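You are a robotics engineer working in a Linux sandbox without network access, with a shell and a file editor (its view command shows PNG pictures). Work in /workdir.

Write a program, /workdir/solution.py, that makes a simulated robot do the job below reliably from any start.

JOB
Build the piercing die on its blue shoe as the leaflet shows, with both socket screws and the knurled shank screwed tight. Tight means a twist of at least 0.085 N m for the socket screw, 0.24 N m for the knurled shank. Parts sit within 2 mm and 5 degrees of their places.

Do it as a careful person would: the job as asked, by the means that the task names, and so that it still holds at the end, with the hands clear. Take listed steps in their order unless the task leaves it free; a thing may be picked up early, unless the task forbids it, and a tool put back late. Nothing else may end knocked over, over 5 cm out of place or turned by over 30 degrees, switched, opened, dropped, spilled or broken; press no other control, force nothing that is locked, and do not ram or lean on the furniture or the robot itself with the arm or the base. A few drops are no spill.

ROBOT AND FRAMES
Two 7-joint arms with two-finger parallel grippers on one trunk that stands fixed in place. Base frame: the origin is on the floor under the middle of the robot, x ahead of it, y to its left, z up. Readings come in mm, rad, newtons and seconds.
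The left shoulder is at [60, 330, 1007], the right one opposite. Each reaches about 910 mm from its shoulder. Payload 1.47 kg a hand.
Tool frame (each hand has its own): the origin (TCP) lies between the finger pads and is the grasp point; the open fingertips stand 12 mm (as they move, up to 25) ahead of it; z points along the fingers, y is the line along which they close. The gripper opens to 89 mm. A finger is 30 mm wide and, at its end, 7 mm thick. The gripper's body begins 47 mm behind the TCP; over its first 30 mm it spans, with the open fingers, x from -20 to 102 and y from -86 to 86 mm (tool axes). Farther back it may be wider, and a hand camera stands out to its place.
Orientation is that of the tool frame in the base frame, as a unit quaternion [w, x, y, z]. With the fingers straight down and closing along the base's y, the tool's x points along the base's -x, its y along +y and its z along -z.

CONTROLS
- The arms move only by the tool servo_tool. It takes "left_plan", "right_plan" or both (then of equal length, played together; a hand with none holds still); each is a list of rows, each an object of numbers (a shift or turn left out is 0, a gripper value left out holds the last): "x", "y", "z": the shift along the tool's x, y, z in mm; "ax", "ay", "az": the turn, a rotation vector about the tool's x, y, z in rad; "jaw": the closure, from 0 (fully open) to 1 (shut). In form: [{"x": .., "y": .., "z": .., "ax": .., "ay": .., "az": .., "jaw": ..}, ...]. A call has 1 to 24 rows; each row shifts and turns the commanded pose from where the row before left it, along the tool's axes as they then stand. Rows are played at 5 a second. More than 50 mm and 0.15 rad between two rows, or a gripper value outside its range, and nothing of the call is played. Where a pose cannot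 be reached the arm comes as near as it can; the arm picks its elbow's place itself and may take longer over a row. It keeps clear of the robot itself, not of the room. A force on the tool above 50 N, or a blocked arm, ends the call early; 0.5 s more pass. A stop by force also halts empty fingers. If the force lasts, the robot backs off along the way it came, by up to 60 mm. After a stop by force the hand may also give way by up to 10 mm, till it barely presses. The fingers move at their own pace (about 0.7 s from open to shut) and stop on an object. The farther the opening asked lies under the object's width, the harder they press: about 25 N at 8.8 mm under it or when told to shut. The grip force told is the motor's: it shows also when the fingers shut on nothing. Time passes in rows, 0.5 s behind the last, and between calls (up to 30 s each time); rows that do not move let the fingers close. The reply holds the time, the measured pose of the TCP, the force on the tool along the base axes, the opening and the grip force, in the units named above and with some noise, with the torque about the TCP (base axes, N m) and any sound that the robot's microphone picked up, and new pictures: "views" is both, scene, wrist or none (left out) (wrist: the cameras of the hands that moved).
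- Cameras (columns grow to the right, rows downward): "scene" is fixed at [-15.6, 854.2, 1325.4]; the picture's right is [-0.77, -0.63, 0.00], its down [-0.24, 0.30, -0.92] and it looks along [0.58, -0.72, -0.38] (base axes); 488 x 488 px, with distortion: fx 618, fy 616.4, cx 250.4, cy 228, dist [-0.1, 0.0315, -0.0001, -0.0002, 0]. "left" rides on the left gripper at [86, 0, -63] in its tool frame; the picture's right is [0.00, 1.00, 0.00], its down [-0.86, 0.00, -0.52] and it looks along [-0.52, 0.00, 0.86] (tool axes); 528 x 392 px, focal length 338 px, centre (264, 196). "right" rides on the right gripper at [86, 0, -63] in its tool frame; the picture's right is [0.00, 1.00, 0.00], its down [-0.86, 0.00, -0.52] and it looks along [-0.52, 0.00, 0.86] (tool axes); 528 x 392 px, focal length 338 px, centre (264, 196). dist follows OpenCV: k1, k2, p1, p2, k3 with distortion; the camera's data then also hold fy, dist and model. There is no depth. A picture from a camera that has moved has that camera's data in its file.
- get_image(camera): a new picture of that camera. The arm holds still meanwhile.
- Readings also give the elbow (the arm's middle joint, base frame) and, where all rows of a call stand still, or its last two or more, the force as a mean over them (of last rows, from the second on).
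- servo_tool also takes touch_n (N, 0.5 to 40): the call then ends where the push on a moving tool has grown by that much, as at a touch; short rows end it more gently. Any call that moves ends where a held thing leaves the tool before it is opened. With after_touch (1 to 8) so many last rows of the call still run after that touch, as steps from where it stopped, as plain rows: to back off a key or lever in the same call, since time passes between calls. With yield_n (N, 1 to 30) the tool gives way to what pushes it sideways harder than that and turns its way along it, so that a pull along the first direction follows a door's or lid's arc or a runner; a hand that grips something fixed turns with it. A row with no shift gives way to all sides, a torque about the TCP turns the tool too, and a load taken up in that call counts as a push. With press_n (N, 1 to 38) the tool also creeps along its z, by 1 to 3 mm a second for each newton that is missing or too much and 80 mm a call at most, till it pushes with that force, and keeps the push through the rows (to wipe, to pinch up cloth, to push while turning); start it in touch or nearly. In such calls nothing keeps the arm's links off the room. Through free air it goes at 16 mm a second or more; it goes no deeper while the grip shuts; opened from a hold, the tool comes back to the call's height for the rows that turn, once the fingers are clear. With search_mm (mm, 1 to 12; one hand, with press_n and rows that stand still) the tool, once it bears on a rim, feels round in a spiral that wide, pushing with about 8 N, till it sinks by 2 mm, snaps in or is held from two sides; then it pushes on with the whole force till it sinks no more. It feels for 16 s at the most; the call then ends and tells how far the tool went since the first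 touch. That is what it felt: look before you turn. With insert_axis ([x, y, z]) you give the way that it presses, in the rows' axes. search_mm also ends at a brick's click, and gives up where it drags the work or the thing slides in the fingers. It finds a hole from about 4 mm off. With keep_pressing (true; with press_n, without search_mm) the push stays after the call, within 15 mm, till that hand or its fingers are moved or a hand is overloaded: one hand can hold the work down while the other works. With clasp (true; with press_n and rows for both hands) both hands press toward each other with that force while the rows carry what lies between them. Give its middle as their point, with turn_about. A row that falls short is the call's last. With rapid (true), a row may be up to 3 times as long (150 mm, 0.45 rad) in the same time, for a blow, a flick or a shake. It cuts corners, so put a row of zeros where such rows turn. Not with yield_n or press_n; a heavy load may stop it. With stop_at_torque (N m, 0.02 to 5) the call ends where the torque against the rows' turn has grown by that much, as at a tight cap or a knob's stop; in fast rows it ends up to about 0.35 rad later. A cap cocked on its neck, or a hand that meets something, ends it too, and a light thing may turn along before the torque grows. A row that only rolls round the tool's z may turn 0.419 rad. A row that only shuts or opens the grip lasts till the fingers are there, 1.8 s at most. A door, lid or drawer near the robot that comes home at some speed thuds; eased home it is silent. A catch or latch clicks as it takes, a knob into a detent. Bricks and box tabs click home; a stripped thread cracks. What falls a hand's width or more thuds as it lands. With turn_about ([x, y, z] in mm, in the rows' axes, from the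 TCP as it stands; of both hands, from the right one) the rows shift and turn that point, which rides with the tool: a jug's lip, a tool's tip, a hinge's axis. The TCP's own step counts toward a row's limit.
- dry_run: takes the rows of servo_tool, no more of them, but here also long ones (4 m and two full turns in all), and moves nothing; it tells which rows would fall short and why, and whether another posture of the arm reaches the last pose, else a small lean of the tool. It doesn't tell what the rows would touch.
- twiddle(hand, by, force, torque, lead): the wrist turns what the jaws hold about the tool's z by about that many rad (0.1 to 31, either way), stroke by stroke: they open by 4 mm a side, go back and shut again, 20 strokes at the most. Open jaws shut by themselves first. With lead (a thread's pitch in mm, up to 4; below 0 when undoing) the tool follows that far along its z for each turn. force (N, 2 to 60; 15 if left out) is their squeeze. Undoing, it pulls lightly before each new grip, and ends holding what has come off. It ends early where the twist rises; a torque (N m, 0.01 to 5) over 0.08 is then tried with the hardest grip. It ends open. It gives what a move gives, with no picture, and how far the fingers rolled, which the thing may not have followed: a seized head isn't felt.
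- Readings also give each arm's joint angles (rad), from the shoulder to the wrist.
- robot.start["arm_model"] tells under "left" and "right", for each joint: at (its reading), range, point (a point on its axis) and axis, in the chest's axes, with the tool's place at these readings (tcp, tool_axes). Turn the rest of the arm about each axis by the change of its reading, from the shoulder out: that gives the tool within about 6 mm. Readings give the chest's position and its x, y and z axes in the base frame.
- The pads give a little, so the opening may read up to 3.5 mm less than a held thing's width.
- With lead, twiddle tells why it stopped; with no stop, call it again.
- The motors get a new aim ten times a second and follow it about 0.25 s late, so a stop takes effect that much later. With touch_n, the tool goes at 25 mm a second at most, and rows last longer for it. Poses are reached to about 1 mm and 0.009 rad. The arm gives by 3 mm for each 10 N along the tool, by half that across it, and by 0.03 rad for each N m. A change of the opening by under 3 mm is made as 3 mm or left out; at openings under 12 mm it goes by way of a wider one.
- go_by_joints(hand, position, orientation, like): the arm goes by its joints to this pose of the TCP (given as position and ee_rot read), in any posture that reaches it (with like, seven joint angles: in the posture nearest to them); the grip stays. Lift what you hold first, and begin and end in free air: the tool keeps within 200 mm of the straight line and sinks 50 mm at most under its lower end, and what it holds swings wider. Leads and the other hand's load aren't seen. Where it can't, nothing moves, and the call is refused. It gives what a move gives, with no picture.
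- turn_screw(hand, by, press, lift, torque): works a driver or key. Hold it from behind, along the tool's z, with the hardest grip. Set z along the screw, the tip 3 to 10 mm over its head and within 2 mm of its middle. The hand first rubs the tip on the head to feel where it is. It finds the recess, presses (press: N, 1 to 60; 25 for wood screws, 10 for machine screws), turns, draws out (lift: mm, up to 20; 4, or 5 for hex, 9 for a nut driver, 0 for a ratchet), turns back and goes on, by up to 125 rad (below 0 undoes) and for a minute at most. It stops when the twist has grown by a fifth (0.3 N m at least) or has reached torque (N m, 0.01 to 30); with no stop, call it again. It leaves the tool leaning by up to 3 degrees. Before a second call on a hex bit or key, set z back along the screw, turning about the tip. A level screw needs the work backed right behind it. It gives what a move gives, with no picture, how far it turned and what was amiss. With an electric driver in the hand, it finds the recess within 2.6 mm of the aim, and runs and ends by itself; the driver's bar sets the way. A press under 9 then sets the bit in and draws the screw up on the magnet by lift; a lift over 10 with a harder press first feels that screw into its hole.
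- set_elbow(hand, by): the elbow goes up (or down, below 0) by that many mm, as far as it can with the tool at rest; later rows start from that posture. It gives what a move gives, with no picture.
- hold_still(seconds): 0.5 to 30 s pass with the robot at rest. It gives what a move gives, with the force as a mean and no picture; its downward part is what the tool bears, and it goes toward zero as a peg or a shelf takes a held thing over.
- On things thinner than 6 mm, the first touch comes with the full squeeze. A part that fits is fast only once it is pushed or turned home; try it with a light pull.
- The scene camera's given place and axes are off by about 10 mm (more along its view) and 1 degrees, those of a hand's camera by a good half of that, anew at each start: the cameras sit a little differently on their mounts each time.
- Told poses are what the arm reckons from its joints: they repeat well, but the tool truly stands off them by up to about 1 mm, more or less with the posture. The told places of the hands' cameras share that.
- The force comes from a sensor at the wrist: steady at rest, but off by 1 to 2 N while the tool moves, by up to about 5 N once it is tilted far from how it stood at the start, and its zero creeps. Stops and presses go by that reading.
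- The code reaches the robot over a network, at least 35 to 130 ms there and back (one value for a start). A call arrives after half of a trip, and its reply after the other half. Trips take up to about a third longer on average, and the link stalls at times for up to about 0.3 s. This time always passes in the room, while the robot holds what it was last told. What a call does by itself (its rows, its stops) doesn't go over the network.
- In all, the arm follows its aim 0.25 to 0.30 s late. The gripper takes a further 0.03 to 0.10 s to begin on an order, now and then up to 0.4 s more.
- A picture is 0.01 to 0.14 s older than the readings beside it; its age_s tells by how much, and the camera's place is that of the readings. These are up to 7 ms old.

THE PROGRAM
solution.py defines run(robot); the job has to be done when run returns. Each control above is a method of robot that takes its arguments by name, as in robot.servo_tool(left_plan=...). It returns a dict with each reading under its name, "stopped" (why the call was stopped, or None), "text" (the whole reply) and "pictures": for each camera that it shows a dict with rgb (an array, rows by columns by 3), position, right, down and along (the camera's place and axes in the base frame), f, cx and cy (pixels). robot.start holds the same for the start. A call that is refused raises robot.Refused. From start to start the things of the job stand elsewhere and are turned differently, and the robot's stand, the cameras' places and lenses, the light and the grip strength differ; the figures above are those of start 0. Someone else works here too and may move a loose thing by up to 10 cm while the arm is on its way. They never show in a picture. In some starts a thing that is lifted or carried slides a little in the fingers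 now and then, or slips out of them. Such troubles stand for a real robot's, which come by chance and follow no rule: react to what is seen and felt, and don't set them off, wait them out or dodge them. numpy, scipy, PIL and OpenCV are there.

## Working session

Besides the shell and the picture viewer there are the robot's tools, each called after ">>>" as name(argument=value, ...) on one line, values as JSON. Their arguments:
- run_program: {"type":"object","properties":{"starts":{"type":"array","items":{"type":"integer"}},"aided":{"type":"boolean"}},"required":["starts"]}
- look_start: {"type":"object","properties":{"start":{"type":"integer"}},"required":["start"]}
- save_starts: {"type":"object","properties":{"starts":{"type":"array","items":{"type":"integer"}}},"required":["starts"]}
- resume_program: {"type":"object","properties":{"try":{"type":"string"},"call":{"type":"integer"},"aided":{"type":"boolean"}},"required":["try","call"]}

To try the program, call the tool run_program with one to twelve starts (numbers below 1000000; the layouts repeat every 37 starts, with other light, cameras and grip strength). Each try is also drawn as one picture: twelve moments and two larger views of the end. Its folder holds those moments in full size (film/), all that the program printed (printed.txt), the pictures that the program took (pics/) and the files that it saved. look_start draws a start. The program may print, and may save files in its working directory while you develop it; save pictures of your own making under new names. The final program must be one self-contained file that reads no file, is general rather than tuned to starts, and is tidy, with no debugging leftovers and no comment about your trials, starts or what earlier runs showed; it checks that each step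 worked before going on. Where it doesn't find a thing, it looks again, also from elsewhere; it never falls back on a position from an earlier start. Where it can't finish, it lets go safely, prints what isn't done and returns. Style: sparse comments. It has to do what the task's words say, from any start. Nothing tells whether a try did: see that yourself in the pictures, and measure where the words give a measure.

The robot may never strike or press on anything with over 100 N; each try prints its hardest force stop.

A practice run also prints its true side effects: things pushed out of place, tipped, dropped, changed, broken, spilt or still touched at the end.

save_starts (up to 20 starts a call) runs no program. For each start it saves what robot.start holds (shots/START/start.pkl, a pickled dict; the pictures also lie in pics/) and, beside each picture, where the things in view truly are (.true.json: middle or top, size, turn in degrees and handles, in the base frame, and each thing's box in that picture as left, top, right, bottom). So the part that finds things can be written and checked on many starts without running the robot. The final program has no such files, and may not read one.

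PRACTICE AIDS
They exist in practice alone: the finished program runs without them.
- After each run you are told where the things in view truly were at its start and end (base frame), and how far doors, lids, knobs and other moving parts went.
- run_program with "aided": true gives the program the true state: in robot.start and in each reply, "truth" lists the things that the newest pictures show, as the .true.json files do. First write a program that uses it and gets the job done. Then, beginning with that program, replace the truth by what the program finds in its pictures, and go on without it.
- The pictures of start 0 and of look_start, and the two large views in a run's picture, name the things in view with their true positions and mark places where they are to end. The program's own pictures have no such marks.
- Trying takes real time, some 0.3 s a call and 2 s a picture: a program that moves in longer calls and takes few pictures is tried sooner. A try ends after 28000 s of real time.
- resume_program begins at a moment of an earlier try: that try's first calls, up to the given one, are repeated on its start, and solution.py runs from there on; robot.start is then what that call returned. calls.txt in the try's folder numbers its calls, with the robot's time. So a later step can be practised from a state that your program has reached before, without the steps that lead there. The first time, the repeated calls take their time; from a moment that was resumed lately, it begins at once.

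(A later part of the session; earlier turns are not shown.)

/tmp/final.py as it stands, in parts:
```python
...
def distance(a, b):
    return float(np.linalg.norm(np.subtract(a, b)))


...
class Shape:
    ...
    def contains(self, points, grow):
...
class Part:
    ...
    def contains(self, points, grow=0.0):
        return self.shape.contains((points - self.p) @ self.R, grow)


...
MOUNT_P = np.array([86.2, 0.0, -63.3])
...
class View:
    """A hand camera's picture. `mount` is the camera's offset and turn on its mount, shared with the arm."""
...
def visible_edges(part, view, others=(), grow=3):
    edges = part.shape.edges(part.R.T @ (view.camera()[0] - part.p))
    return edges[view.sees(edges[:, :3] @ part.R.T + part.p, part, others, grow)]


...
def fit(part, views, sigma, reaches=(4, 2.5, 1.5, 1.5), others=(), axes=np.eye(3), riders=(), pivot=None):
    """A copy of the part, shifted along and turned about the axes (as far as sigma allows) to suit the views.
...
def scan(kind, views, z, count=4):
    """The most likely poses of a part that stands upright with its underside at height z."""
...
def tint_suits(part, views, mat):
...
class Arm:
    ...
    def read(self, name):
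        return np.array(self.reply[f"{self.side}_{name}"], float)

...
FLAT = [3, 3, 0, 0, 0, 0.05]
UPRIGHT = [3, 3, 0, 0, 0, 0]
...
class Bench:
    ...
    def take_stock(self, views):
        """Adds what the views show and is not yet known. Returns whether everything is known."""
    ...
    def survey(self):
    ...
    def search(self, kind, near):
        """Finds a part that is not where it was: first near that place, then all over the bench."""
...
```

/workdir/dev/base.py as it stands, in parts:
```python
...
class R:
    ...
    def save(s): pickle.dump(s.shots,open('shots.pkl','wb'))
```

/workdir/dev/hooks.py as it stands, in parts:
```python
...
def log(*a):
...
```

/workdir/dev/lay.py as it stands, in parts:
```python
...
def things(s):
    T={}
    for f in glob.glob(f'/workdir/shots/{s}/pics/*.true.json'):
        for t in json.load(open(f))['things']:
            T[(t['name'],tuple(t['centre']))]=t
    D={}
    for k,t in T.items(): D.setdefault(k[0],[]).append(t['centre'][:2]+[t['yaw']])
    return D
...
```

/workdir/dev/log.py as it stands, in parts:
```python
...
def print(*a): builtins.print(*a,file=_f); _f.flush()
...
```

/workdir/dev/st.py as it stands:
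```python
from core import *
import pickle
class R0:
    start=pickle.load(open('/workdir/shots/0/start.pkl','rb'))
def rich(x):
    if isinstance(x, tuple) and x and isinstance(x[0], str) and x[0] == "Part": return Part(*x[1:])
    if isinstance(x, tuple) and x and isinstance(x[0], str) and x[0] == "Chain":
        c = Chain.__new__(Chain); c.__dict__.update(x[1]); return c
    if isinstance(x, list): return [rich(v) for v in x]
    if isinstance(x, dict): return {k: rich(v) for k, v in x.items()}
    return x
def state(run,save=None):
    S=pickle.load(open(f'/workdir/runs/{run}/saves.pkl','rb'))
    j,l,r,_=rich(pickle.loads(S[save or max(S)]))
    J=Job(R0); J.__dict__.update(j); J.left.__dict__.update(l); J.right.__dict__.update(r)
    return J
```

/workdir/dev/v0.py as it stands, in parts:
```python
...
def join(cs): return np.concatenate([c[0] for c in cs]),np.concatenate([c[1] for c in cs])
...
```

```bash
cd /workdir; cat dev/src/20_vision.py; ls runs/026_start63/pics | head -30
```

```text
# ---------------------------------------------------------------- vision

MOUNT_P = np.array([86.2, 0.0, -63.3])
MOUNT_R = rot(rotvec(np.array([[0, 1, 0], [-0.8558, 0, -0.5173], [-0.5173, 0, 0.8558]]).T))


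class View:
    """A hand camera's picture. `mount` is the camera's offset and turn on its mount, shared with the arm."""

    def __init__(self, picture, tcp, width, mount):
        self.rgb = np.asarray(picture["rgb"], np.uint8)
        self.focal = picture["f"]
        self.centre = np.array([picture["cx"], picture["cy"]]) - 0.5
        axes = np.stack([picture["right"], picture["down"], picture["along"]], 1)
        self.tool_R = rot(rotvec(axes)) @ MOUNT_R.T
        self.tcp, self.width, self.mount = np.array(tcp, float), width, mount
        self.image = cv2.GaussianBlur(16 * np.sqrt(self.rgb.astype(np.float32) + 6), (0, 0), 0.6)

    def camera(self):
        return (self.tcp + self.tool_R @ (MOUNT_P + self.mount[:3]),
                self.tool_R @ MOUNT_R @ rot(self.mount[3:]))

    def project(self, points):
        eye, axes = self.camera()
        d = (points - eye) @ axes
        return d[..., :2] / np.maximum(d[..., 2:], 1.0) * self.focal + self.centre

    def ground(self, pixels, z):
        eye, axes = self.camera()
        pixels = np.asarray(pixels, float)
        d = np.concatenate([(pixels - self.centre) / self.focal, np.ones(pixels.shape[:-1] + (1,))], -1) @ axes.T
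        return eye + d * ((z - eye[2]) / np.minimum(d[..., 2:], -0.05))

    def paint(self, mask, points):
        hull = cv2.convexHull(np.round(np.clip(self.project(points), -3000, 3000)).astype(np.int32))
        cv2.fillConvexPoly(mask, hull, 1)

    def blocked(self, grow=3, parts=()):
        """Pixels on the fingers, on the given parts or at the picture's border."""
        mask = np.zeros(self.rgb.shape[:2], np.uint8)
        centres, halves = hand_boxes(self.width)
        for centre, half in zip(centres[:6], halves[:6]):
            self.paint(mask, (centre + CORNERS * half) @ self.tool_R.T + self.tcp)
        for part in parts:
            self.paint(mask, part.cloud())
        mask[[0, -1]] = mask[:, [0, -1]] = 1
        return cv2.dilate(mask, np.ones((2 * grow + 1, 2 * grow + 1), np.uint8)) > 0

    def lookup(self, array, points):
        pixels = np.round(self.project(points)).astype(int)
        return array[np.clip(pixels[..., 1], 0, array.shape[0] - 1), np.clip(pixels[..., 0], 0, array.shape[1] - 1)]

    def sees(self, points, part=None, others=(), grow=3):
        """Which points are hidden neither by the fingers, nor by their own part, nor by the others."""
        seen = ~self.lookup(self.blocked(grow), points)
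        eye = self.camera()[0]
        rays = points[:, None] + unit(eye - points)[:, None] * np.arange(1.5, 110, 2.0)[:, None]
        low, high = rays.min((0, 1)), rays.max((0, 1))
        if part is not None:
            seen &= ~part.contains(rays, -1.3).any(1)
        for other in others:
            cloud = other.cloud()
            if (cloud.max(0) > low).all() and (cloud.min(0) < high).all():
                seen &= ~other.contains(rays, -0.3 if other.shape.slabs else 1.0).any(1)
        return seen

    def edge_offsets(self, pixels, normals, reach):
        """Offset along each normal to the strongest edge within reach, and that edge's strength."""
        t = np.arange(-reach - 1, reach + 1.01, 0.5)
        grid = pixels[:, None] + normals[:, None] * t[:, None]
        along = (normals[:, ::-1] * [1, -1])[:, None]
        profile = sum(cv2.remap(self.image, (grid + k * along).astype(np.float32), None, cv2.INTER_LINEAR,
                                borderMode=cv2.BORDER_REPLICATE) for k in (-0.7, 0, 0.7)) / 3
        slope = np.linalg.norm(profile[:, 2:] - profile[:, :-2], axis=2)
        t = t[2:-2]
        peak = (slope[:, 1:-1] >= slope[:, :-2]) & (slope[:, 1:-1] >= slope[:, 2:])
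        k = np.argmax(slope[:, 1:-1] * peak * np.exp(-0.5 * (t / reach) ** 2), 1)
        i = np.arange(len(pixels))
        a, b, c = slope[i, k], slope[i, k + 1], slope[i, k + 2]
        return t[k] + np.clip(0.25 * (a - c) / np.minimum(a - 2 * b + c, -1e-6), -0.5, 0.5), b * peak[i, k]


def align(edges_at, views, sigma, reaches):
    """Finds the parameters at which the edges, one array for each view, lie on the pictures' edges.

    Returns them with the share of the edge points that found a match.
    """
    sigma = np.array(sigma, float)
    free = np.flatnonzero(sigma)
    x = np.zeros(len(sigma))

    def pixels_at(x):
        return np.vstack([view.project(edges[:, :3]) for view, edges in zip(views, edges_at(x))])

    for reach in reaches:
        normals, targets, weights = [], [], []
        for view, edges in zip(views, edges_at(x)):
            pixels = view.project(edges[:, :3])
            normal = unit(view.project(edges[:, :3] + 0.1 * edges[:, 3:]) - pixels)[:, ::-1] * [1, -1]
            offset, strength = view.edge_offsets(pixels, normal, reach)
            normals.append(normal)
            targets.append(pixels + normal * offset[:, None])
            weights.append(np.clip((strength - 2.5) / 6, 0, 1))
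        normals, targets, weights = np.vstack(normals), np.vstack(targets), np.concatenate(weights)

        def miss(x):
            return ((pixels_at(x) - targets) * normals).sum(1)

        r = miss(x)
        J = np.stack([(miss(x + np.eye(len(x))[i] * sigma * 1e-3) - r) / 1e-3 for i in free], 1)
        step = np.zeros(len(free))
        for scale in (0.7, 0.45, 0.3, 0.3):
            w = weights / (1 + ((r + J @ step) / (scale * reach)) ** 2) ** 2
            step = -np.linalg.solve(J.T @ (J * w[:, None]) + np.eye(len(free)), J.T @ (w * r) + x[free] / sigma[free])
        x[free] += step * sigma[free]
    return x, float(np.mean(weights * (abs(miss(x)) < 0.9)))


def visible_edges(part, view, others=(), grow=3):
    edges = part.shape.edges(part.R.T @ (view.camera()[0] - part.p))
    return edges[view.sees(edges[:, :3] @ part.R.T + part.p, part, others, grow)]


def placed(edges, p, R):
    return np.hstack([edges[:, :3] @ R.T + p, edges[:, 3:] @ R.T])


def fit(part, views, sigma, reaches=(4, 2.5, 1.5, 1.5), others=(), axes=np.eye(3), riders=(), pivot=None):
    """A copy of the part, shifted along and turned about the axes (as far as sigma allows) to suit the views.

    Riders move with the part and add their edges; others only hide it.
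    """
    group = [part, *riders]
    pivot = part.middle if pivot is None else pivot
    seen = []
    for view in views:
        edges = np.vstack([placed(visible_edges(one, view, [o for o in [*group, *others] if o is not one]),
                                  one.p - pivot, one.R) for one in group])
        if len(edges) >= 10:
            seen.append((view, edges))
    if not seen:
        return part.moved()

    def edges_at(x):
        return [placed(edges, pivot + axes @ x[:3], rot(axes @ x[3:])) for _, edges in seen]

    x, score = align(edges_at, [view for view, _ in seen], sigma, reaches)
    turn = rot(axes @ x[3:])
    result = part.moved(pivot + axes @ x[:3] + turn @ (part.p - pivot), turn @ part.R)
    result.score = score * min(1.0, sum(len(edges) for _, edges in seen) / 30)
    return result


def finger_edges(width):
    half = width / 2
    edges = []
    for s in (-1, 1):
        edges += [segment([15, s * (half + 7.7), -6.3], [15, s * (half + 7.7), 8.7], 1),
                  segment([15, s * (half + 3), 10.7], [15, s * (half + 6), 10.7], 0.5),
                  segment([11, s * half, 11.15], [-10, s * half, 11.15], 1.4),
                  segment([-14.3, s * half, 7.15], [-14.3, s * half, -3.85], 1.1)]
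    return np.vstack(edges)


def calibrate(shoe, views, mount):
    """Fits the camera's mount and the shoe's pose together, from several views with open fingers."""
    outline = rectangle(230, 100, 21.5, 10, 5)
    for rough, reaches in ((True, (25, 16, 10, 6, 4)), (False, (3, 2, 2)), (None, (6, 4, 3, 2, 2))):
        start = mount.copy()
        if rough:
            seen = [outline[view.sees(outline[:, :3] @ shoe.R.T + shoe.p, grow=22)] for view in views]
        else:
            seen = [visible_edges(shoe, view, grow=5) for view in views]
        seen = [(view, edges) for view, edges in zip(views, seen) if len(edges) > 10]
        fingers = [(view, placed(finger_edges(view.width), view.tcp, view.tool_R)) for view in views if rough is None]

        def edges_at(x):
            mount[:] = start + x[4:]
            p, R = shoe.p + x[:3], rot([0, 0, x[3]]) @ shoe.R
            return [placed(edges, p, R) for _, edges in seen] + [edges for _, edges in fingers]

        x, score = align(edges_at, [view for view, _ in seen + fingers],
                         [20, 20, 20, 0.1, 6, 6, 6, 0.02, 0.02, 0.02], reaches)
        mount[:] = start + x[4:]
        shoe = shoe.moved(shoe.p + x[:3], rot([0, 0, x[3]]) @ shoe.R)
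    shoe.score = score
    return shoe


def edge_map(views, z, low, size, cell):
    """Edge directions (doubled angles, as complex numbers) in the plane at height z."""
    x, y = np.meshgrid(low[0] + np.arange(size[0] * cell) + 0.5 - cell / 2,
                       low[1] + np.arange(size[1] * cell) + 0.5 - cell / 2, indexing="ij")
    points = np.stack([x, y, np.full(x.shape, z)], -1)
    total, count = np.zeros(x.shape + (2,), np.float32), np.zeros(x.shape, np.float32)
    for view in views:
        pixels = view.project(points).astype(np.float32)
        flat = cv2.GaussianBlur(cv2.remap(view.image, pixels, None, cv2.INTER_LINEAR), (0, 0), 0.6)
        gx, gy = np.gradient(flat, axis=(0, 1))
        tensor = np.stack([(gx * gx - gy * gy).sum(2), 2 * (gx * gy).sum(2)], -1)
        valid = cv2.remap((~view.blocked(6)).astype(np.uint8), pixels, None, cv2.INTER_NEAREST)
        total += tensor * (valid / (np.linalg.norm(tensor, axis=2) + 30))[..., None]
        count += valid
    field = cv2.resize(total / np.maximum(count, 1)[..., None], (size[1], size[0]), interpolation=cv2.INTER_AREA)
    return field[..., 0] + 1j * field[..., 1]


def scan(kind, views, z, count=4):
    """The most likely poses of a part that stands upright with its underside at height z."""
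    shape = SHAPES[kind]
    cell = 2 if shape.slabs else 1
    corners = np.vstack([view.ground([[0, 0], [528, 0], [0, 392], [528, 392]], z) for view in views])[:, :2]
    low = np.maximum(corners.min(0), [380, -750]) - shape.radius
    high = np.minimum(corners.max(0), [1020, 750]) + shape.radius
    size = [cv2.getOptimalDFTSize(int(s / cell) + 1) for s in high - low]
    spectrum = np.fft.fft2(edge_map(views, z + shape.height, low, size, cell))
    best, best_yaw = np.full(size, -1.0), np.zeros(size)
    edges = shape.top_edges()
    for yaw in np.arange(-180, 0, 2.0 if shape.radius > 90 else 3.0) if shape.slabs else [0.0]:
        turned = placed(edges, 0, spin(yaw))
        template = np.zeros(size, complex)
        index = np.round(turned[:, :2] / cell).astype(int)
        np.add.at(template, (index[:, 0], index[:, 1]), -(turned[:, 3] + 1j * turned[:, 4]) ** 2 / len(edges))
        score = np.fft.ifft2(spectrum * np.conj(np.fft.fft2(template))).real
        best_yaw[score > best] = yaw
        best = np.maximum(best, score)
    found = []
    for _ in range(count):
        i, j = np.unravel_index(best.argmax(), size)
        part = Part(kind, [low[0] + i * cell, low[1] + j * cell, z], spin(best_yaw[i, j]))
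        part.score = best[i, j]
        found.append(part)
        cv2.circle(best, (int(j), int(i)), int(min(shape.radius * 1.5, 40) / cell), -1, -1)
    return found


def strange_edges(view, known):
    """Edge directions in a picture (doubled angles, as complex numbers) that the known parts don't explain."""
    gy, gx = np.gradient(cv2.GaussianBlur(view.image, (0, 0), 0.7), axis=(0, 1))
    field = np.stack([(gx * gx - gy * gy).sum(2), 2 * (gx * gy).sum(2)], -1)
    field /= np.linalg.norm(field, axis=2, keepdims=True) + 12
    mask = view.blocked(4, [part for part in known if part.shape.tubes]).astype(np.uint8)
    for part in known:
        if part.shape.slabs:
            edges = placed(visible_edges(part, view, [o for o in known if o is not part]), part.p, part.R)
            ends = [view.project(edges[:, :3] + reach * edges[:, 3:]) for reach in (-2.5, 2.5)]
            cv2.polylines(mask, np.round(np.stack(ends, 1)).astype(np.int32), False, 1, 5)
    return field * (1 - mask)[..., None]


def outline_match(shape, view, field, bottoms, axes):
    """How well the outlines of a round part, for many poses at once, lie on a picture's edges."""
    ends = np.stack([bottoms, bottoms + shape.height * axes])
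    a, b = view.project(ends) @ np.array([1, 1j])
    rays = ends - view.camera()[0]
    scale_a, scale_b = (view.focal / np.maximum(rays @ view.camera()[1][:, 2], 20))[..., None]
    squash = abs((unit(rays[0] + rays[1]) * axes).sum(1))[:, None] + 1e-3
    a, b = a[:, None], b[:, None]
    along = (b - a + 1e-6) / abs(b - a + 1e-6)

    def match(pixels, tangents):
        found = field[np.clip(np.round(pixels.imag).astype(int), 0, field.shape[0] - 1),
                      np.clip(np.round(pixels.real).astype(int), 0, field.shape[1] - 1)]
        return -(found * np.conj(tangents * tangents)).real.mean(1)

    t = np.linspace(0.07, 0.93, 7)
    radii = np.array([next(r for r, _, z1 in shape.tubes if z1 >= k * shape.height) for k in t])
    out = 1j * along * radii * (scale_a + (scale_b - scale_a) * t)
    sides = [match(a + (b - a) * t + s * out, along) for s in (-1, 1)]
    angle = np.array([-0.9, 0.0, 0.9])
    rim = along * (squash * np.cos(angle) + 1j * np.sin(angle))
    tangent = along * (1j * np.cos(angle) - squash * np.sin(angle))
    caps = sum(match(end + s * rim * tube[0] * scale, tangent / abs(tangent))
               for end, s, tube, scale in ((a, -1, shape.tubes[0], scale_a), (b, 1, shape.tubes[-1], scale_b))) / 2
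    share = np.clip(abs(b - a)[:, 0] / (abs(b - a)[:, 0] + 3 * shape.radius * scale_a[:, 0]), 0, 0.72)
    return share * (0.3 * (sides[0] + sides[1]) + 0.4 * np.minimum(*sides)) + (1 - share) * caps


def hunt(kind, views, known, relief, low, high, count=8):
    """The most likely poses of a round part that stands, lies or leans anywhere between two corners."""
    shape, random = SHAPES[kind], np.random.default_rng(0)
    n = int(np.clip(np.prod(np.subtract(high, low)), 40000, 300000) * 1.5)
    rise = random.choice([0.0, 0.0, 0.0, 0.5, 0.5, 1.0], n)
    rise = np.where(rise == 0.5, random.uniform(0, 1, n), rise) * np.pi / 2
    turn = random.uniform(0, 2 * np.pi, n)
    axes = np.stack([np.cos(turn) * np.cos(rise), np.sin(turn) * np.cos(rise), np.sin(rise)], 1)
    feet = np.hstack([random.uniform(low, high, (n, 2)), np.zeros((n, 1))])
    middles = feet + axes * shape.height / 2
    feet[:, 2] = relief.height(np.where(rise[:, None] == 0, middles, feet)) + shape.tubes[-1][0] * np.cos(rise)
    middles = feet + axes * shape.height / 2
    axes *= np.where(rise < 1.2, random.choice([-1, 1], n), 1)[:, None]
    edges = [strange_edges(view, known) for view in views]
    radii = [shape.tubes[i][0] for i in (0, (len(shape.tubes) - 1) // 2, -1)]
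    for blur, keep, copies, spread in ((3.0, 2500, 12, 2.5), (2.2, 1200, 14, 1.6), (1.5, 600, 16, 1.0),
                                       (1.0, 400, 16, 0.6), (1.0, 400, 1, 0.0)):
        bottoms = middles - axes * shape.height / 2
        scores = np.sort([outline_match(shape, view, cv2.GaussianBlur(field, (0, 0), blur) @ np.array([1, 1j]),
                                        bottoms, axes) for view, field in zip(views, edges)], 0)[-3:].mean(0)
        scores[middles[:, 2] < relief.height(middles) - 12 * abs(axes[:, 2]) ** 4 + 1] = -1
        spine = middles + axes * shape.height * np.array([-0.5, 0, 0.5])[:, None, None]
        underside = spine[..., 2] - np.outer(radii, np.hypot(axes[:, 0], axes[:, 1]))
        sunk, afloat = relief.floor - underside.min(0), (underside - relief.height(spine)).min(0)
        scores -= 0.02 * np.maximum(np.maximum(sunk, afloat) - 4, 0)
        order = np.argsort(-scores)[:20 * keep]
        # Only the best few in each cell go on, so that no single spot crowds out the rest.
        cell = np.round(middles[order, :2] / 12) @ [1000, 1]
        by_cell = np.argsort(cell, kind="stable")
        rank = np.arange(len(order)) - np.searchsorted(cell[by_cell], cell[by_cell])
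        order = order[np.sort(by_cell[rank < 25])][:keep]
        middles, axes, scores = (np.repeat(array[order], copies, 0) for array in (middles, axes, scores))
        noise = spread * (np.arange(len(axes)) % copies > 0)[:, None]
        middles = middles + noise * (random.normal(size=axes.shape) + axes * random.normal(size=(len(axes), 1)) * 1.5)
        axes = unit(axes + noise * random.normal(size=axes.shape) * 2 / shape.height)
    found = []
    for middle, axis, score in zip(middles, axes, scores):
        if len(found) < count and all(distance(middle, f.middle) > 9 or axis @ f.axis < 0.8 for f in found):
            found.append(Part(kind, middle - axis * shape.height / 2, aligned(axis, [0.1, 0, -1])))
            found[-1].score = score
    return found


def colour(part, views, others=()):
    """Median colour (logarithms) of a part's upper side."""
    shape = part.shape
    if shape.slabs:
        length, width, _, top, _ = shape.slabs[0]
        local = rectangle(length - 10, width - 10, top, 0)[:, :3]
    else:
        radius, heights = (shape.body[0], (0.25, 0.5, 0.75)) if part.lying else (shape.tubes[-1][0], (1,))
        local = np.vstack([circle(0, 0, shape.height * k, 0.8 * radius)[:, :3] for k in heights])
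    points = local @ part.R.T + part.p
    samples = np.vstack([view.lookup(view.rgb, points)[view.sees(points, None, others)] for view in views])
    return np.log(np.median(samples, 0) + 4.0) if len(samples) > 4 else None


def bench_colour(views):
    return np.log(np.median(np.vstack([view.rgb[~view.blocked(5)][::7] for view in views]), 0) + 4.0)


# Tints relative to the bench's mat: red minus green, blue minus green, their tolerance, and the range of brightness.
TINTS = {
    "shoe": (0.0, 0.36, 0.27, -0.8, 0.8),
    "rack": (0.43, -0.26, 0.27, -0.6, 0.9),
    "rest": (0.43, -0.26, 0.27, -0.6, 0.9),
    "stripper": (0.34, -0.5, 0.27, -0.6, 1.1),
    "die block": (0.21, 0.15, 0.27, -0.35, 1.3),
    "punch plate": (0.21, 0.15, 0.27, -0.2, 1.3),
    "backing plate": (0.18, 0.22, 0.27, -1.8, -0.15),
    "bush": (0.14, 0.16, 0.27, -2.2, -0.1),
    "spring": (-0.42, -0.27, 0.27, -1.4, 0.6),
    "punch": (0.46, -0.95, 0.6, -1.6, 1.2),
}


def tint_suits(part, views, mat):
    if part.kind not in TINTS:
        return True
    found = colour(part, views)
    if found is None:
        return False
    red, green, blue = found - mat
    want_red, want_blue, tolerance, dark, bright = TINTS[part.kind]
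    return math.hypot(red - green - want_red, blue - green - want_blue) < tolerance and dark < green < bright


def is_seated(part, views, mat):
    """Whether a fit shows the part itself; an empty hole looks much like a bush or a punch in it."""
    if part.kind == "punch":
        return part.score > 0.4 and tint_suits(part, views, mat)
    return part.score > (0.5 if part.kind == "bush" else 0.33)
000_left.json
000_left.png
000_right.json
000_right.png
000_scene.json
000_scene.png
004_left.json
004_left.png
005_left.json
005_left.png
006_left.json
006_left.png
009_right.json
009_right.png
010_right.json
010_right.png
012_right.json
012_right.png
013_right.json
013_right.png
015_right.json
015_right.png
016_right.json
016_right.png
018_right.json
018_right.png
021_left.json
021_left.png
022_left.json
022_left.png
```

```bash
cd /workdir; cat runs/026_start64/printed.txt; grep -n "SAVE" runs/026_start64/log.txt | tail -8; awk '/plan punch /{f=1} f' runs/026_start64/log.txt | cut -c1-240 | head -170
```

```text
Trying again: the right arm was stopped on its way.
Trying again: the punch does not go in.
Trying again: the punch does not go in.
Trying again: the punch does not go in.
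Stopped: the punch does not go in. Not done: punch, backing plate, shank.
85: 119   293 SAVE 119 6 T[] 
95: 133   319 SAVE 133 7 T[] 
146: 227   564 SAVE 227 8 T[] 
155: 239   589 SAVE 239 9 T[] 
164: 253   614 SAVE 253 10 T[] 
173: 266   638 SAVE 266 11 T[] 
182: 281   667 SAVE 281 12 T[] 
232: 318   768 SAVE 318 13 T[] 
 303   730 plan punch plate left 32 -72 0.7 10.4 10.5 
 304   739 seen punch plate [-0.31  0.19  0.  ] 0.01 score 0.88 #67
 307   744 shut 46.0 27.8 [-0.9  0.3  2.2] [-0.1  -0.3   0.41] 
 309   751 inhand [-0.49  0.   -0.26] -0.52 0.75 #68
 309   751 die [-0.35  0.12 -0.13] 0.39 score 0.7 #69
 311   755 above [-0.35  0.12 38.19] entry 34.0 early 0.0 merit 12.0 
 312   757 down [ 0.03 -0.16 -0.1 ] [ 0.2  0.8 -2.3] 
 315   762 sits [-0.01 -0.05 -0.1 ] 0.78 T[] #70
 318   768   guess rest [875.72 103.44 746.61] [0. 0. 1.] 1.25 0.74 
 318   768   guess rest [875.81 103.15 745.35] [-0.01  0.02  1.  ] 1.14 0.77 
 318   768 spot rest #71
 318   768 spot rest #72
 318   768 spot rest #73
 318   768 found rest [875.72 103.44 746.61] [0. 0. 1.] -179.4 T[] 
 318   768 rest [-2.16  1.49  0.  ] -2 
 318   768 SAVE 318 13 T[] 
 318   768 plan punch right 12 6 0.0 11.0 9.7 
 320   775 seen punch [-0.03 -0.26  0.  ] 0.0 score 0.75 #74
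 323   780 shut 14.1 27.8 [0.  0.  0.5] [-0.47 -0.06 -0.11] 
 325   784 inhand [-0.63  0.   -0.03] 0.84 0.79 #75
 325   784 die [-0.49 -0.27  0.3 ] -0.31 score 0.79 #76
 327   787 above [-0.31  0.23 40.87] entry 38.0 early 10.4 merit 11.0 
 328   791 dab 0 False [-0.21  0.02 31.07] [ 0.2 -0.1 -0.5] 
 330   795 dab 1 True [-0.85  0.26 28.77] [ 1.1 -0.8  0. ] 
 331   796 down [-1.05  0.86 11.27] [ 1.6 -1.1  0.6] 
 334   802 pressed [ 0.79 -0.25  4.56] [-0.1 -0.1  0.8] 
 338   810   * servo_tool stopped in row 5 (right hand): the held thing left the tool; the commanded pose is now the measured one 
 338   810 TROUBLE the right arm was stopped on its way 
 338   810 plan punch right 12 6 0.0 11.0 9.7 
 339   814 seen punch [-0.01  1.2   0.  ] 0.0 score 0.82 #77
 342   818 shut 14.1 27.9 [0.  0.2 0.3] [0.81 0.02 0.59] 
 344   823 inhand [ 1.09 -0.    0.72] -1.8 0.4 #78
 344   823 die [-0.62  2.12  0.73] 0.11 score 0.74 #79
 346   826 above [ 0.01 -0.2  43.24] entry 38.0 early 10.1 merit 11.0 
 347   828 dab 0 False [ 0.09 -0.31 43.14] [-0.2 -0.1  0.5] 
 349   831 dab 1 False [-1.26  1.14 43.06] [-0.3  0.1  0.6] 
 351   835 dab 2 False [ 0.97 -1.01 43.15] [-0.1  0.1  0.5] 
 353   838 dab 3 False [ 0.41  0.93 43.04] [-0.2  0.1  0.8] 
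 355   842 dab 4 False [-1.16 -0.77 42.86] [-0.3  0.   0.6] 
 357   845 dab 5 False [ 2.1   0.83 43.04] [-0.2  0.2  0.8] 
 359   849 dab 6 False [-2.04  0.44 43.05] [-0.3  0.   0.7] 
 361   852 dab 7 False [ 1.3  -2.27 43.14] [0.  0.1 0.6] 
 363   856 dab 8 False [ 0.55  2.66 42.86] [-0.4  0.1  0.5] 
 365   860 dab 9 False [-1.85 -1.43 42.76] [-0.2  0.   0.6] 
 367   864 dab 10 False [ 2.58 -0.98 43.14] [0.  0.1 0.5] 
 369   867 dab 11 False [-1.22  3.02 42.74] [0.2 0.1 0.3] 
 371   871 dab 12 False [-0.42 -2.68 42.84] [0.1 0.2 0.4] 
 373   875 dab 13 False [ 2.46  1.79 42.95] [0.  0.4 0.3] 
 375   879 dab 14 False [-2.94  0.09 42.85] [0.1 0.1 0.6] 
 377   882 dab 15 False [ 2.16 -2.44 43.15] [0.1 0.1 0.7] 
 379   886 dab 16 False [ 0.16  3.36 42.75] [0.1 0.  0.6] 
 381   889 dab 17 False [-2.51 -2.75 42.84] [ 0.1 -0.1  0. ] 
 383   892 inhand [-0.7  -0.    0.07] 0.86 0.47 #80
 383   892 die [ 0.61 -1.46  0.22] -0.18 score 0.77 #81
 384   894 above [ 0.08  0.43 42.99] entry 38.0 early 10.2 merit 11.0 
 385   896 dab 0 False [ 0.3   0.72 42.98] [-0.2 -0.1  0.8] 
 387   900 dab 1 False [-0.84 -0.11 42.89] [-0.1 -0.3  0.7] 
 389   903 dab 2 False [ 0.7  -0.68 42.98] [-0.2 -0.1  0.7] 
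 391   906 dab 3 False [-0.18  1.48 42.97] [-0.2  0.   0.6] 
 393   910 dab 4 False [-0.51 -1.59 43.08] [0.3 0.  0.7] 
 395   913 dab 5 False [ 1.99 -0.09 42.98] [-0.2  0.3  0.6] 
 397   917 dab 6 False [-1.41  1.91 42.58] [-0.3 -0.1  0.6] 
 399   921 dab 7 False [ 0.09 -2.09 42.88] [-0.1 -0.1  0.7] 
 401   925 dab 8 False [ 1.22  1.68 42.87] [0.2 0.1 0.6] 
 403   928 dab 9 False [-2.31 -0.49 42.68] [0.3 0.3 0.4] 
 405   932 dab 10 False [ 2.74 -1.73 43.1 ] [0.1 0.  0.3] 
 407   936 dab 11 False [-1.51  2.9  42.58] [-0.1  0.   0.6] 
 409   939 dab 12 False [-0.61 -2.4  42.78] [-0.1  0.2  0.9] 
 411   943 dab 13 False [ 2.51  1.11 43.08] [-0.1  0.1  0.3] 
 413   947 dab 14 False [-2.78  1.04 42.58] [-0.3  0.   0.3] 
 415   950 dab 15 False [ 1.48 -3.3  42.79] [-0.1  0.   0.3] 
 417   954 dab 16 False [ 0.2   3.37 42.88] [-0.1  0.4  0.1] 
 419   958 dab 17 False [-2.51 -1.68 42.58] [-0.1 -0.1  0.7] 
 421   961 inhand [-1.18 -0.   -0.03] 1.55 0.51 #82
 421   961 die [0.01 0.13 0.18] -0.05 score 0.75 #83
 422   963 above [ 0.25  0.33 42.88] entry 38.0 early 10.3 merit 11.0 
 423   964 dab 0 False [ 0.47  0.33 42.98] [0.  0.4 0.7] 
 425   968 dab 1 False [-1.19  0.19 42.7 ] [0.1 0.2 0.5] 
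 427   971 dab 2 False [ 0.85 -0.84 42.88] [ 0.1 -0.2  0.6] 
 429   975 dab 3 False [-0.15  1.43 42.78] [0.4 0.  0.5] 
 431   978 dab 4 False [-1.26 -0.97 42.79] [0.  0.  0.5] 
 433   982 dab 5 False [ 2.37 -0.09 42.88] [ 0.1 -0.3  0.6] 
 435   986 dab 6 False [-1.76  1.04 42.89] [-0.2  0.1  0.6] 
 437   989 dab 7 False [ 0.57 -2.07 42.78] [-0.1  0.1  0.6] 
 439   993 dab 8 False [ 0.74  1.92 42.79] [-0.1  0.   0.8] 
 441   997 dab 9 False [-2.26 -0.68 42.79] [ 0.4 -0.1  0.7] 
 443  1000 dab 10 False [ 2.13 -0.95 43.19] [-0.1  0.2  0.6] 
 445  1004 dab 11 False [-1.45  2.79 42.68] [ 0.  -0.1  0.8] 
 447  1008 dab 12 False [-0.55 -3.41 42.88] [ 0.  -0.1  0.7] 
 449  1011 dab 13 False [ 2.38  1.72 42.98] [-0.2  0.1  0.6] 
 451  1015 dab 14 False [-3.15  0.48 42.58] [0.  0.2 0.5] 
 453  1019 dab 15 False [ 2.25 -2.52 42.88] [-0.1 -0.2  0.7] 
 455  1022 dab 16 False [ 0.25  2.88 42.78] [-0.2 -0.1  0.3] 
 457  1026 dab 17 False [-2.26 -1.76 42.59] [ 0.3 -0.1  0.6] 
 458  1027 TROUBLE the punch does not go in 
 465  1041   socket [-1.2 -0.5 -0.1] 0.15 
 465  1041   socket [-0.5   0.1  -0.16] 0.11 
 465  1041   socket [0. 0. 0.] 0.0 
 465  1041   socket [-0.13 -0.45  4.65] 0.08 
 465  1041   socket [0.28 0.1  4.5 ] 0.03 
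 465  1041   socket [0.  0.  4.5] 0.0 
 465  1041   socket [-0.57  0.32  7.28] 0.08 
 465  1041   socket [-0.27 -0.09  7.5 ] 0.02 
 465  1041   socket [0.  0.  7.5] 0.0 
 465  1041   guess punch [ 560.64 -101.11  759.11] [0. 0. 1.] 1.29 0.6 
 465  1041   guess punch [ 560.42 -100.97  758.2 ] [ 0.   -0.02  1.  ] 1.22 0.66 
 465  1041 spot punch #84
 465  1041 spot punch #85
 465  1041 spot punch #86
 465  1041 found punch [ 560.64 -101.11  759.11] [0. 0. 1.] 3.2 T[] 
 465  1041 plan punch right 12 18 0.0 10.9 9.7 
 466  1046 seen punch [-0.03  0.34  0.  ] 0.0 score 0.82 #87
 469  1050 shut 14.1 28.5 [0.3 0.2 0.8] [-0.17  0.35  0.09] 
 471  1054 inhand [-0.44 -0.   -0.04] 0.55 0.58 #88
 471  1054 die [ 0.44 -0.49  0.53] 0.03 score 0.76 #89
 473  1057 above [ 0.3   0.18 42.45] entry 38.0 early 10.1 merit 11.1 
 474  1059 dab 0 False [ 0.32  0.29 42.35] [-0.1 -0.1  1.2] 
 476  1062 dab 1 False [-0.8   0.11 42.65] [-0.1 -0.1  0.4] 
 478  1066 dab 2 False [ 0.8  -1.29 42.45] [-0.3  0.   0.6] 
 480  1069 dab 3 False [-1.    1.81 42.35] [-0.3 -0.2  0.4] 
 482  1073 dab 4 False [-0.3  -1.77 42.45] [-0.2  0.   0.4] 
 484  1076 dab 5 False [ 1.73  0.71 42.75] [ 0.2 -0.2  0.9] 
 486  1080 dab 6 False [-2.56  1.26 42.46] [-0.1  0.   0.6] 
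 488  1084 dab 7 False [ 0.94 -1.95 42.65] [-0.3  0.2  0.6] 
 490  1087 dab 8 False [ 1.14  2.05 42.55] [-0.1  0.3  0.5] 
 492  1091 dab 9 False [-2.26 -1.65 42.35] [-0.5  0.3  0.3] 
 494  1095 dab 10 False [ 2.17 -0.4  42.56] [-0.1 -0.4  0.4] 
 496  1099 dab 11 False [-1.35  1.98 42.35] [-0.3  0.1  0.4] 
 498  1102 dab 12 False [-0.73 -2.38 42.35] [-0.2  0.2  0.7] 
 500  1106 dab 13 False [ 2.14  1.42 42.45] [0.  0.  0.6] 
 502  1110 dab 14 False [-3.62  0.23 42.35] [-0.2  0.3  0.4] 
 504  1114 dab 15 False [ 2.91 -2.13 42.55] [-0.1  0.1  0.4] 
 506  1118 dab 16 False [-0.6   3.28 42.25] [0.1 0.1 0.6] 
 508  1121 dab 17 False [-1.9  -2.65 42.35] [-0.2  0.2  0.4] 
 510  1124 inhand [0.98 0.   0.51] -1.55 0.45 #90
 510  1124 die [-0.13  0.25  0.2 ] -0.04 score 0.78 #91
 513  1128 above [-0.1   0.38 42.96] entry 38.0 early 10.4 merit 11.1 
 514  1130 dab 0 False [-0.19  0.11 42.96] [0.  0.  0.6] 
 516  1133 dab 1 False [-1.06 -0.84 42.98] [-0.1  0.   0.5] 
 518  1137 dab 2 False [ 0.85 -0.24 42.96] [0.  0.  0.3] 
 520  1140 dab 3 False [-0.57  1.01 42.77] [-0.5  0.   0.7] 
 522  1144 dab 4 False [ 0.04 -1.15 42.87] [0.  0.  0.5] 
 524  1147 dab 5 False [ 1.73  1.24 42.87] [-0.3  0.   0.2] 
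 526  1151 dab 6 False [-1.37  0.41 42.67] [0.1 0.  0.8] 
 528  1155 dab 7 False [ 1.24 -1.85 42.97] [-0.3  0.1  0.5] 
 530  1159 dab 8 False [ 0.11  2.19 42.86] [-0.1 -0.1  0.5] 
 532  1162 dab 9 False [-1.17 -0.86 42.77] [ 0.  -0.1  0.5] 
 534  1166 dab 10 False [ 2.73 -0.66 42.67] [-0.1 -0.3  0.7] 
 536  1170 dab 11 False [-1.97  2.64 42.67] [-0.2  0.1  0.9] 
 538  1174 dab 12 False [ 0.12 -2.94 42.86] [-0.2 -0.1  0.4] 
 540  1177 dab 13 False [ 2.92  1.61 42.97] [-0.4 -0.1  0.7] 
 542  1181 dab 14 False [-3.98 -0.02 42.57] [-0.4 -0.1  0.7] 
 544  1185 dab 15 False [ 2.93 -1.56 42.87] [-0.4  0.1  0.6] 
 546  1189 dab 16 False [ 0.41  2.84 42.86] [-0.2  0.   0.4] 
 548  1192 dab 17 False [-2.38 -2.52 42.77] [-0.4 -0.2  0.4] 
 550  1195 inhand [1.03 0.   0.22] -1.7 0.46 #92
 550  1195 die [-0.04 -0.05  0.21] -0.01 score 0.75 #93
 553  1199 above [-0.02  0.04 43.  ] entry 38.0 early 10.4 merit 11.1 
 554  1201 dab 0 False [ 0.19  0.05 43.  ] [-0.4 -0.2  0.6] 
 556  1204 dab 1 False [-1.58  0.05 42.82] [0.1 0.  0.4] 
 558  1208 dab 2 False [ 1.08 -1.   43.1 ] [-0.1 -0.1  0.6] 
 560  1212 dab 3 False [ 0.31  1.53 43.01] [0.  0.1 0.4] 
 562  1215 dab 4 False [-0.7  -1.61 42.9 ] [-0.1 -0.2  0.6] 
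 564  1219 dab 5 False [ 1.41  1.13 43.01] [-0.1 -0.2  0.5] 
 566  1223 dab 6 False [-2.19  0.69 42.91] [-0.4 -0.1  0.9] 
 568  1226 dab 7 False [ 1.6  -2.51 43.1 ] [-0.3 -0.3  0.5] 
 570  1230 dab 8 False [ 0.57  2.82 43.1 ] [0.1 0.  0.2] 
 572  1234 dab 9 False [-1.9  -1.68 42.81] [-0.3  0.1  0.4] 
 574  1237 dab 10 False [ 3.38  0.07 42.99] [0.1 0.2 0.2] 
 576  1241 dab 11 False [-2.47  1.88 42.71] [-0.2 -0.2  0.6] 
```

```bash
cd /workdir/dev; cat > t19.py <<'E'
from st import *
import json
from PIL import Image
def load(run,name,mount):
    d=json.load(open(f'/workdir/runs/{run}/pics/{name}.json'))
    return d
print(load('026_start63','009_right',None))
E
python3 t19.py; head -24 ../runs/026_start63/calls.txt | cut -c1-200; python3 - <<'E'
from PIL import Image
import glob
ims=[]
for run in('026_start63','026_start65'):
    fs=sorted(glob.glob(f'/workdir/runs/{run}/pics/*_right.png'))[1:4]
    print(fs)
    ims+=[Image.open(f) for f in fs]
W=Image.new('RGB',(528*3,392*2))
for i,im in enumerate(ims): W.paste(im,(528*(i%3),392*(i//3)))
W.save('/workdir/pics/a.png')
E
```

```text
{'position': [648.2, -293.8, 1117.1], 'right': [-0.0015, -1.0, 0.0074], 'down': [-0.9984, 0.0019, 0.0578], 'along': [-0.0579, -0.0073, -0.9983], 'f': 338.0, 'cx': 264.0, 'cy': 196.0, 'age_s': 0.031}
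1 3.6 s go_by_joints
2 7.0 s go_by_joints
3 9.0 s servo_tool
4 11.0 s servo_tool
5 13.2 s servo_tool
6 16.0 s servo_tool
7 17.4 s servo_tool
8 19.4 s servo_tool
9 21.4 s servo_tool
10 30.2 s servo_tool
11 32.5 s servo_tool
12 36.1 s servo_tool
13 38.3 s servo_tool
14 44.1 s servo_tool
15 47.4 s servo_tool
16 49.6 s servo_tool
17 53.0 s servo_tool
18 55.2 s servo_tool
19 82.6 s servo_tool
20 86.2 s servo_tool
21 89.0 s servo_tool
22 90.9 s servo_tool
23 92.9 s servo_tool
24 94.7 s servo_tool
['/workdir/runs/026_start63/pics/009_right.png', '/workdir/runs/026_start63/pics/010_right.png', '/workdir/runs/026_start63/pics/012_right.png']
['/workdir/runs/026_start65/pics/009_right.png', '/workdir/runs/026_start65/pics/010_right.png', '/workdir/runs/026_start65/pics/012_right.png']
```

View /workdir/pics/a.png

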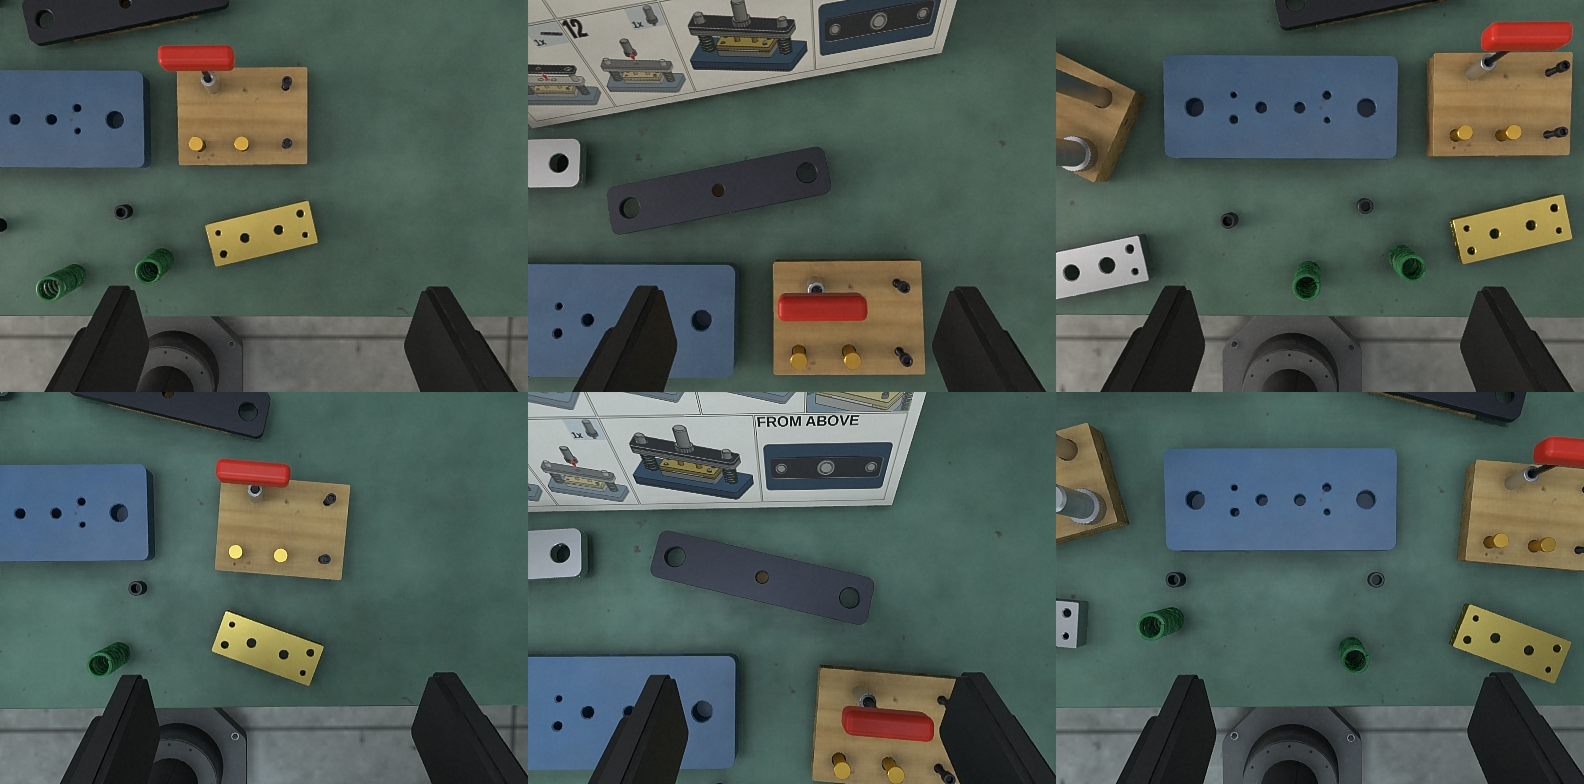

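```bash
cd /workdir/dev; cat lay.py; python3 - <<'E'
import json,glob
f=sorted(glob.glob('/workdir/shots/0/pics/*.true.json'))
print(f)
d=json.load(open(f[-1]))
t=d['things'] if isinstance(d,dict) else d
for x in t:
    print(x['name'],x.get('centre'),x.get('size'),x.get('yaw'))
E
cat t8.py | head -40
```

```text
import json,glob,numpy as np,pickle
def things(s):
    T={}
    for f in glob.glob(f'/workdir/shots/{s}/pics/*.true.json'):
        for t in json.load(open(f))['things']:
            T[(t['name'],tuple(t['centre']))]=t
    D={}
    for k,t in T.items(): D.setdefault(k[0],[]).append(t['centre'][:2]+[t['yaw']])
    return D
def racks(D):
    out={}
    P=np.array(D['guide pillar']); a=np.radians(P[0,2]); v=np.array([-np.sin(a),np.cos(a)])
    out['L']=list(P[:,:2].mean(0)-30*v)+[P[0,2]]
    P=np.array(D['piercing punch']); a=np.radians(P[0,2]); u=np.array([np.cos(a),np.sin(a)]); v=np.array([-np.sin(a),np.cos(a)])
    out['R']=list(P[:,:2].mean(0)+30*v+22.5*u)+[P[0,2]]
    return out
if __name__=='__main__':
    import cv2
    ims=[]
    for s in range(37):
        D=things(s); K=racks(D)
        im=np.full((460//2*1+10,800//2,3),255,'u1')
        def px(x,y): return (int((380-y)/2),int((960-x)/2))
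        def box(c,l,w,col):
            a=np.radians(c[2]); u=np.array([np.cos(a),np.sin(a)]); v=np.array([-u[1],u[0]])
            cv2.polylines(im,[np.array([px(*(np.array(c[:2])+i*l/2*u+j*w/2*v)) for i,j in((1,1),(1,-1),(-1,-1),(-1,1))])],True,col,1,cv2.LINE_AA)
        box([710,-50,-90],230,100,(0,0,255)); box(K['L'],135,100,(200,120,0)); box(K['R'],135,100,(200,120,0))
        box(D['punch plate'][0],210,46,(120,120,120)); box(D['backing plate'][0],210,46,(0,0,0))
        box(D['die block'][0],116,48,(120,120,120)); box(D['stripper bridge'][0],116,48,(200,180,0))
        a=np.radians(K['R'][2]); u=np.array([np.cos(a),np.sin(a)]); v=np.array([-u[1],u[0]])
        box(list(np.array(K['R'][:2])-30*u+30*v)+[K['R'][2]],58,16,(255,0,0))
        for n,r,c in(('guide pillar',9,(90,90,90)),('die spring',13,(0,160,0)),('die bush',8,(0,0,0)),('steel dowel',4,(90,90,90)),('piercing punch',7,(200,180,0)),('socket screw',5,(0,0,0))):
            for p in D.get(n,[]): cv2.circle(im,px(*p[:2]),int(r/2+.5),c,-1,cv2.LINE_AA)
        cv2.putText(im,str(s),(3,15),0,0.5,(0,0,0)); im[-1]=0; im[:,-1]=0
        ims.append(im)
    from mont import mont
    mont(ims,5,'/workdir/pics/a.png')
['/workdir/shots/0/pics/000_left.true.json', '/workdir/shots/0/pics/000_right.true.json', '/workdir/shots/0/pics/000_scene.true.json']
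die block [599.0, 185.0, 747.0] [116.0, 48.0, 15.0] -87.0
stripper bridge [587.0, -290.0, 746.0] [116.0, 48.0, 12.0] -79.0
punch plate [878.0, 71.0, 758.0] [210.0, 46.0, 10.0] -90.0
backing plate [829.0, -161.0, 757.0] [210.0, 46.0, 8.0] -83.0
guide pillar [751.0, 244.0, 796.0] [18.0, 18.0, 100.0] -82.0
die spring [524.0, -46.0, 765.0] [26.0, 26.0, 50.0] -101.0
steel dowel [691.0, 241.0, 768.0] [8.0, 8.0, 45.0] -82.0
die bush [693.0, 96.0, 747.0] [16.0, 16.0, 15.0] -115.0
piercing punch [689.0, -233.0, 765.0] [14.0, 14.0, 38.0] -91.0
guide pillar [762.0, 164.0, 796.0] [18.0, 18.0, 100.0] -82.0
die spring [631.0, -176.0, 765.0] [26.0, 26.0, 50.0] -86.0
steel dowel [697.0, 196.0, 768.0] [8.0, 8.0, 45.0] -82.0
die bush [598.0, -32.0, 747.0] [16.0, 16.0, 15.0] -113.0
piercing punch [688.0, -278.0, 765.0] [14.0, 14.0, 38.0] -91.0
socket screw [688.0, -323.0, 765.0] [10.0, 10.0, 38.0] -91.0
socket screw [748.0, -323.0, 765.0] [10.0, 10.0, 38.0] -91.0
from core import *
from lay import things,racks
import time
out={}
for s in (0,1,2,3,4,5,6,7,8,9,11,21):
    S=pickle.load(open(f'../runs/006_start{s}/shots.pkl','rb'))
    M={h:np.zeros(6) for h in('left','right')}
    V=[(x['hand'],x['tag'],View(x['pic'],x['last'][x['hand']+'_position'],x['last'][x['hand']+'_width'],M[x['hand']])) for x in S]
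    t0=time.time()
    for h in M:
        sv=[v for hh,t,v in V if hh==h and t=='cal' and abs(v.tcp[1])<100]
        c=scan('shoe',sv[:1],740,2)
        sh=calibrate(c[0],sv,M[h])
        print(s,h[0],'scan',c[0].p[:2],c[0].yaw,round(c[0].score,2),round(c[1].score,2),'cal',sh.p,round(sh.yaw,2),round(sh.score,2),M[h][:3],np.degrees(M[h][3:]),round(time.time()-t0,1))
    out[s]=M
pickle.dump(out,open('mounts.pkl','wb'))
```

```bash
cd /workdir/dev; nproc; ls ../runs/*/saves.pkl | wc -l; cat > t20.py <<'E'
from st import *
import json,re
from PIL import Image
from lay import things
from multiprocessing import Pool
def view(run,f,mount,width=88.8):
    d=json.load(open(f)); d['rgb']=np.array(Image.open(f[:-4]+'png').convert('RGB'))
    v=View(d,[0,0,0],width,mount); v.tcp=np.array(d['position'])-v.tool_R@MOUNT_P
    return v
NAMES={'die block':'die block','stripper':'stripper bridge','punch plate':'punch plate','backing plate':'backing plate','spring':'die spring','bush':'die bush'}
def one(run):
    try:
        S=pickle.load(open(f'/workdir/runs/{run}/saves.pkl','rb')); J=state(run,min(S))
        L=open(f'/workdir/runs/{run}/log.txt').read()
        lay=int(re.search(r'layout (\d+)',L)[1])
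    except Exception as e: return run,None
    fs=sorted(glob.glob(f'/workdir/runs/{run}/pics/*.json')); fs=[f for f in fs if '/000_' not in f and 'true' not in f][:6]
    views=[view(run,f,(J.left if 'left' in f[-12:] else J.right).mount) for f in fs]
    D=things(lay)
    J.racks={}; J.loose=[]; J.homes=[]; J.built=[]
    out=[]
    find=J.find
    def spy(kind,views,z,count=1,known=()):
        rows=[]
        for guess in scan(kind, views, z, 3 * count + 6):
            if guess.score < 0.25 or any(k.contains(guess.middle, 2) or k.contains(guess.top, 2) for k in known): continue
            part = fit(guess, views, FLAT if guess.shape.slabs else UPRIGHT, others=known)
            ok=kind=='rack' or min(distance(part.p[:2],t[:2]) for t in D[NAMES[kind]])<8
            n=sum(len(visible_edges(part,v,known))>=10 for v in views)
            rows.append((kind,ok,part.p[:2].round(),round(guess.score,2),round(part.score,2),tint_suits(part,views,J.mat),n))
        out.extend(rows)
        return find(kind,views,z,count,known)
    J.find=spy
    J.take_stock(views)
    return run,out
if __name__=='__main__':
    runs=[f.split('/')[-2] for f in sorted(glob.glob('/workdir/runs/*/saves.pkl'))]
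    with Pool(4) as P: res=P.map(one,runs,1)
    pickle.dump(res,open('/tmp/survey.pkl','wb'))
    for run,out in res:
        if out is None: continue
        print(run,' | '.join(f'{k} {"T" if ok else "F"} {p} {g} {s} {t} {n}' for k,ok,p,g,s,t,n in out if (ok and (s<0.58 or not t)) or (not ok and s>0.38 and t)))
E
time OMP_NUM_THREADS=1 python3 t20.py
```

```text
2
30
Still running in the background as job /tmp/bash_jobs.1000/e79777f311d5 (pid 9654).
```

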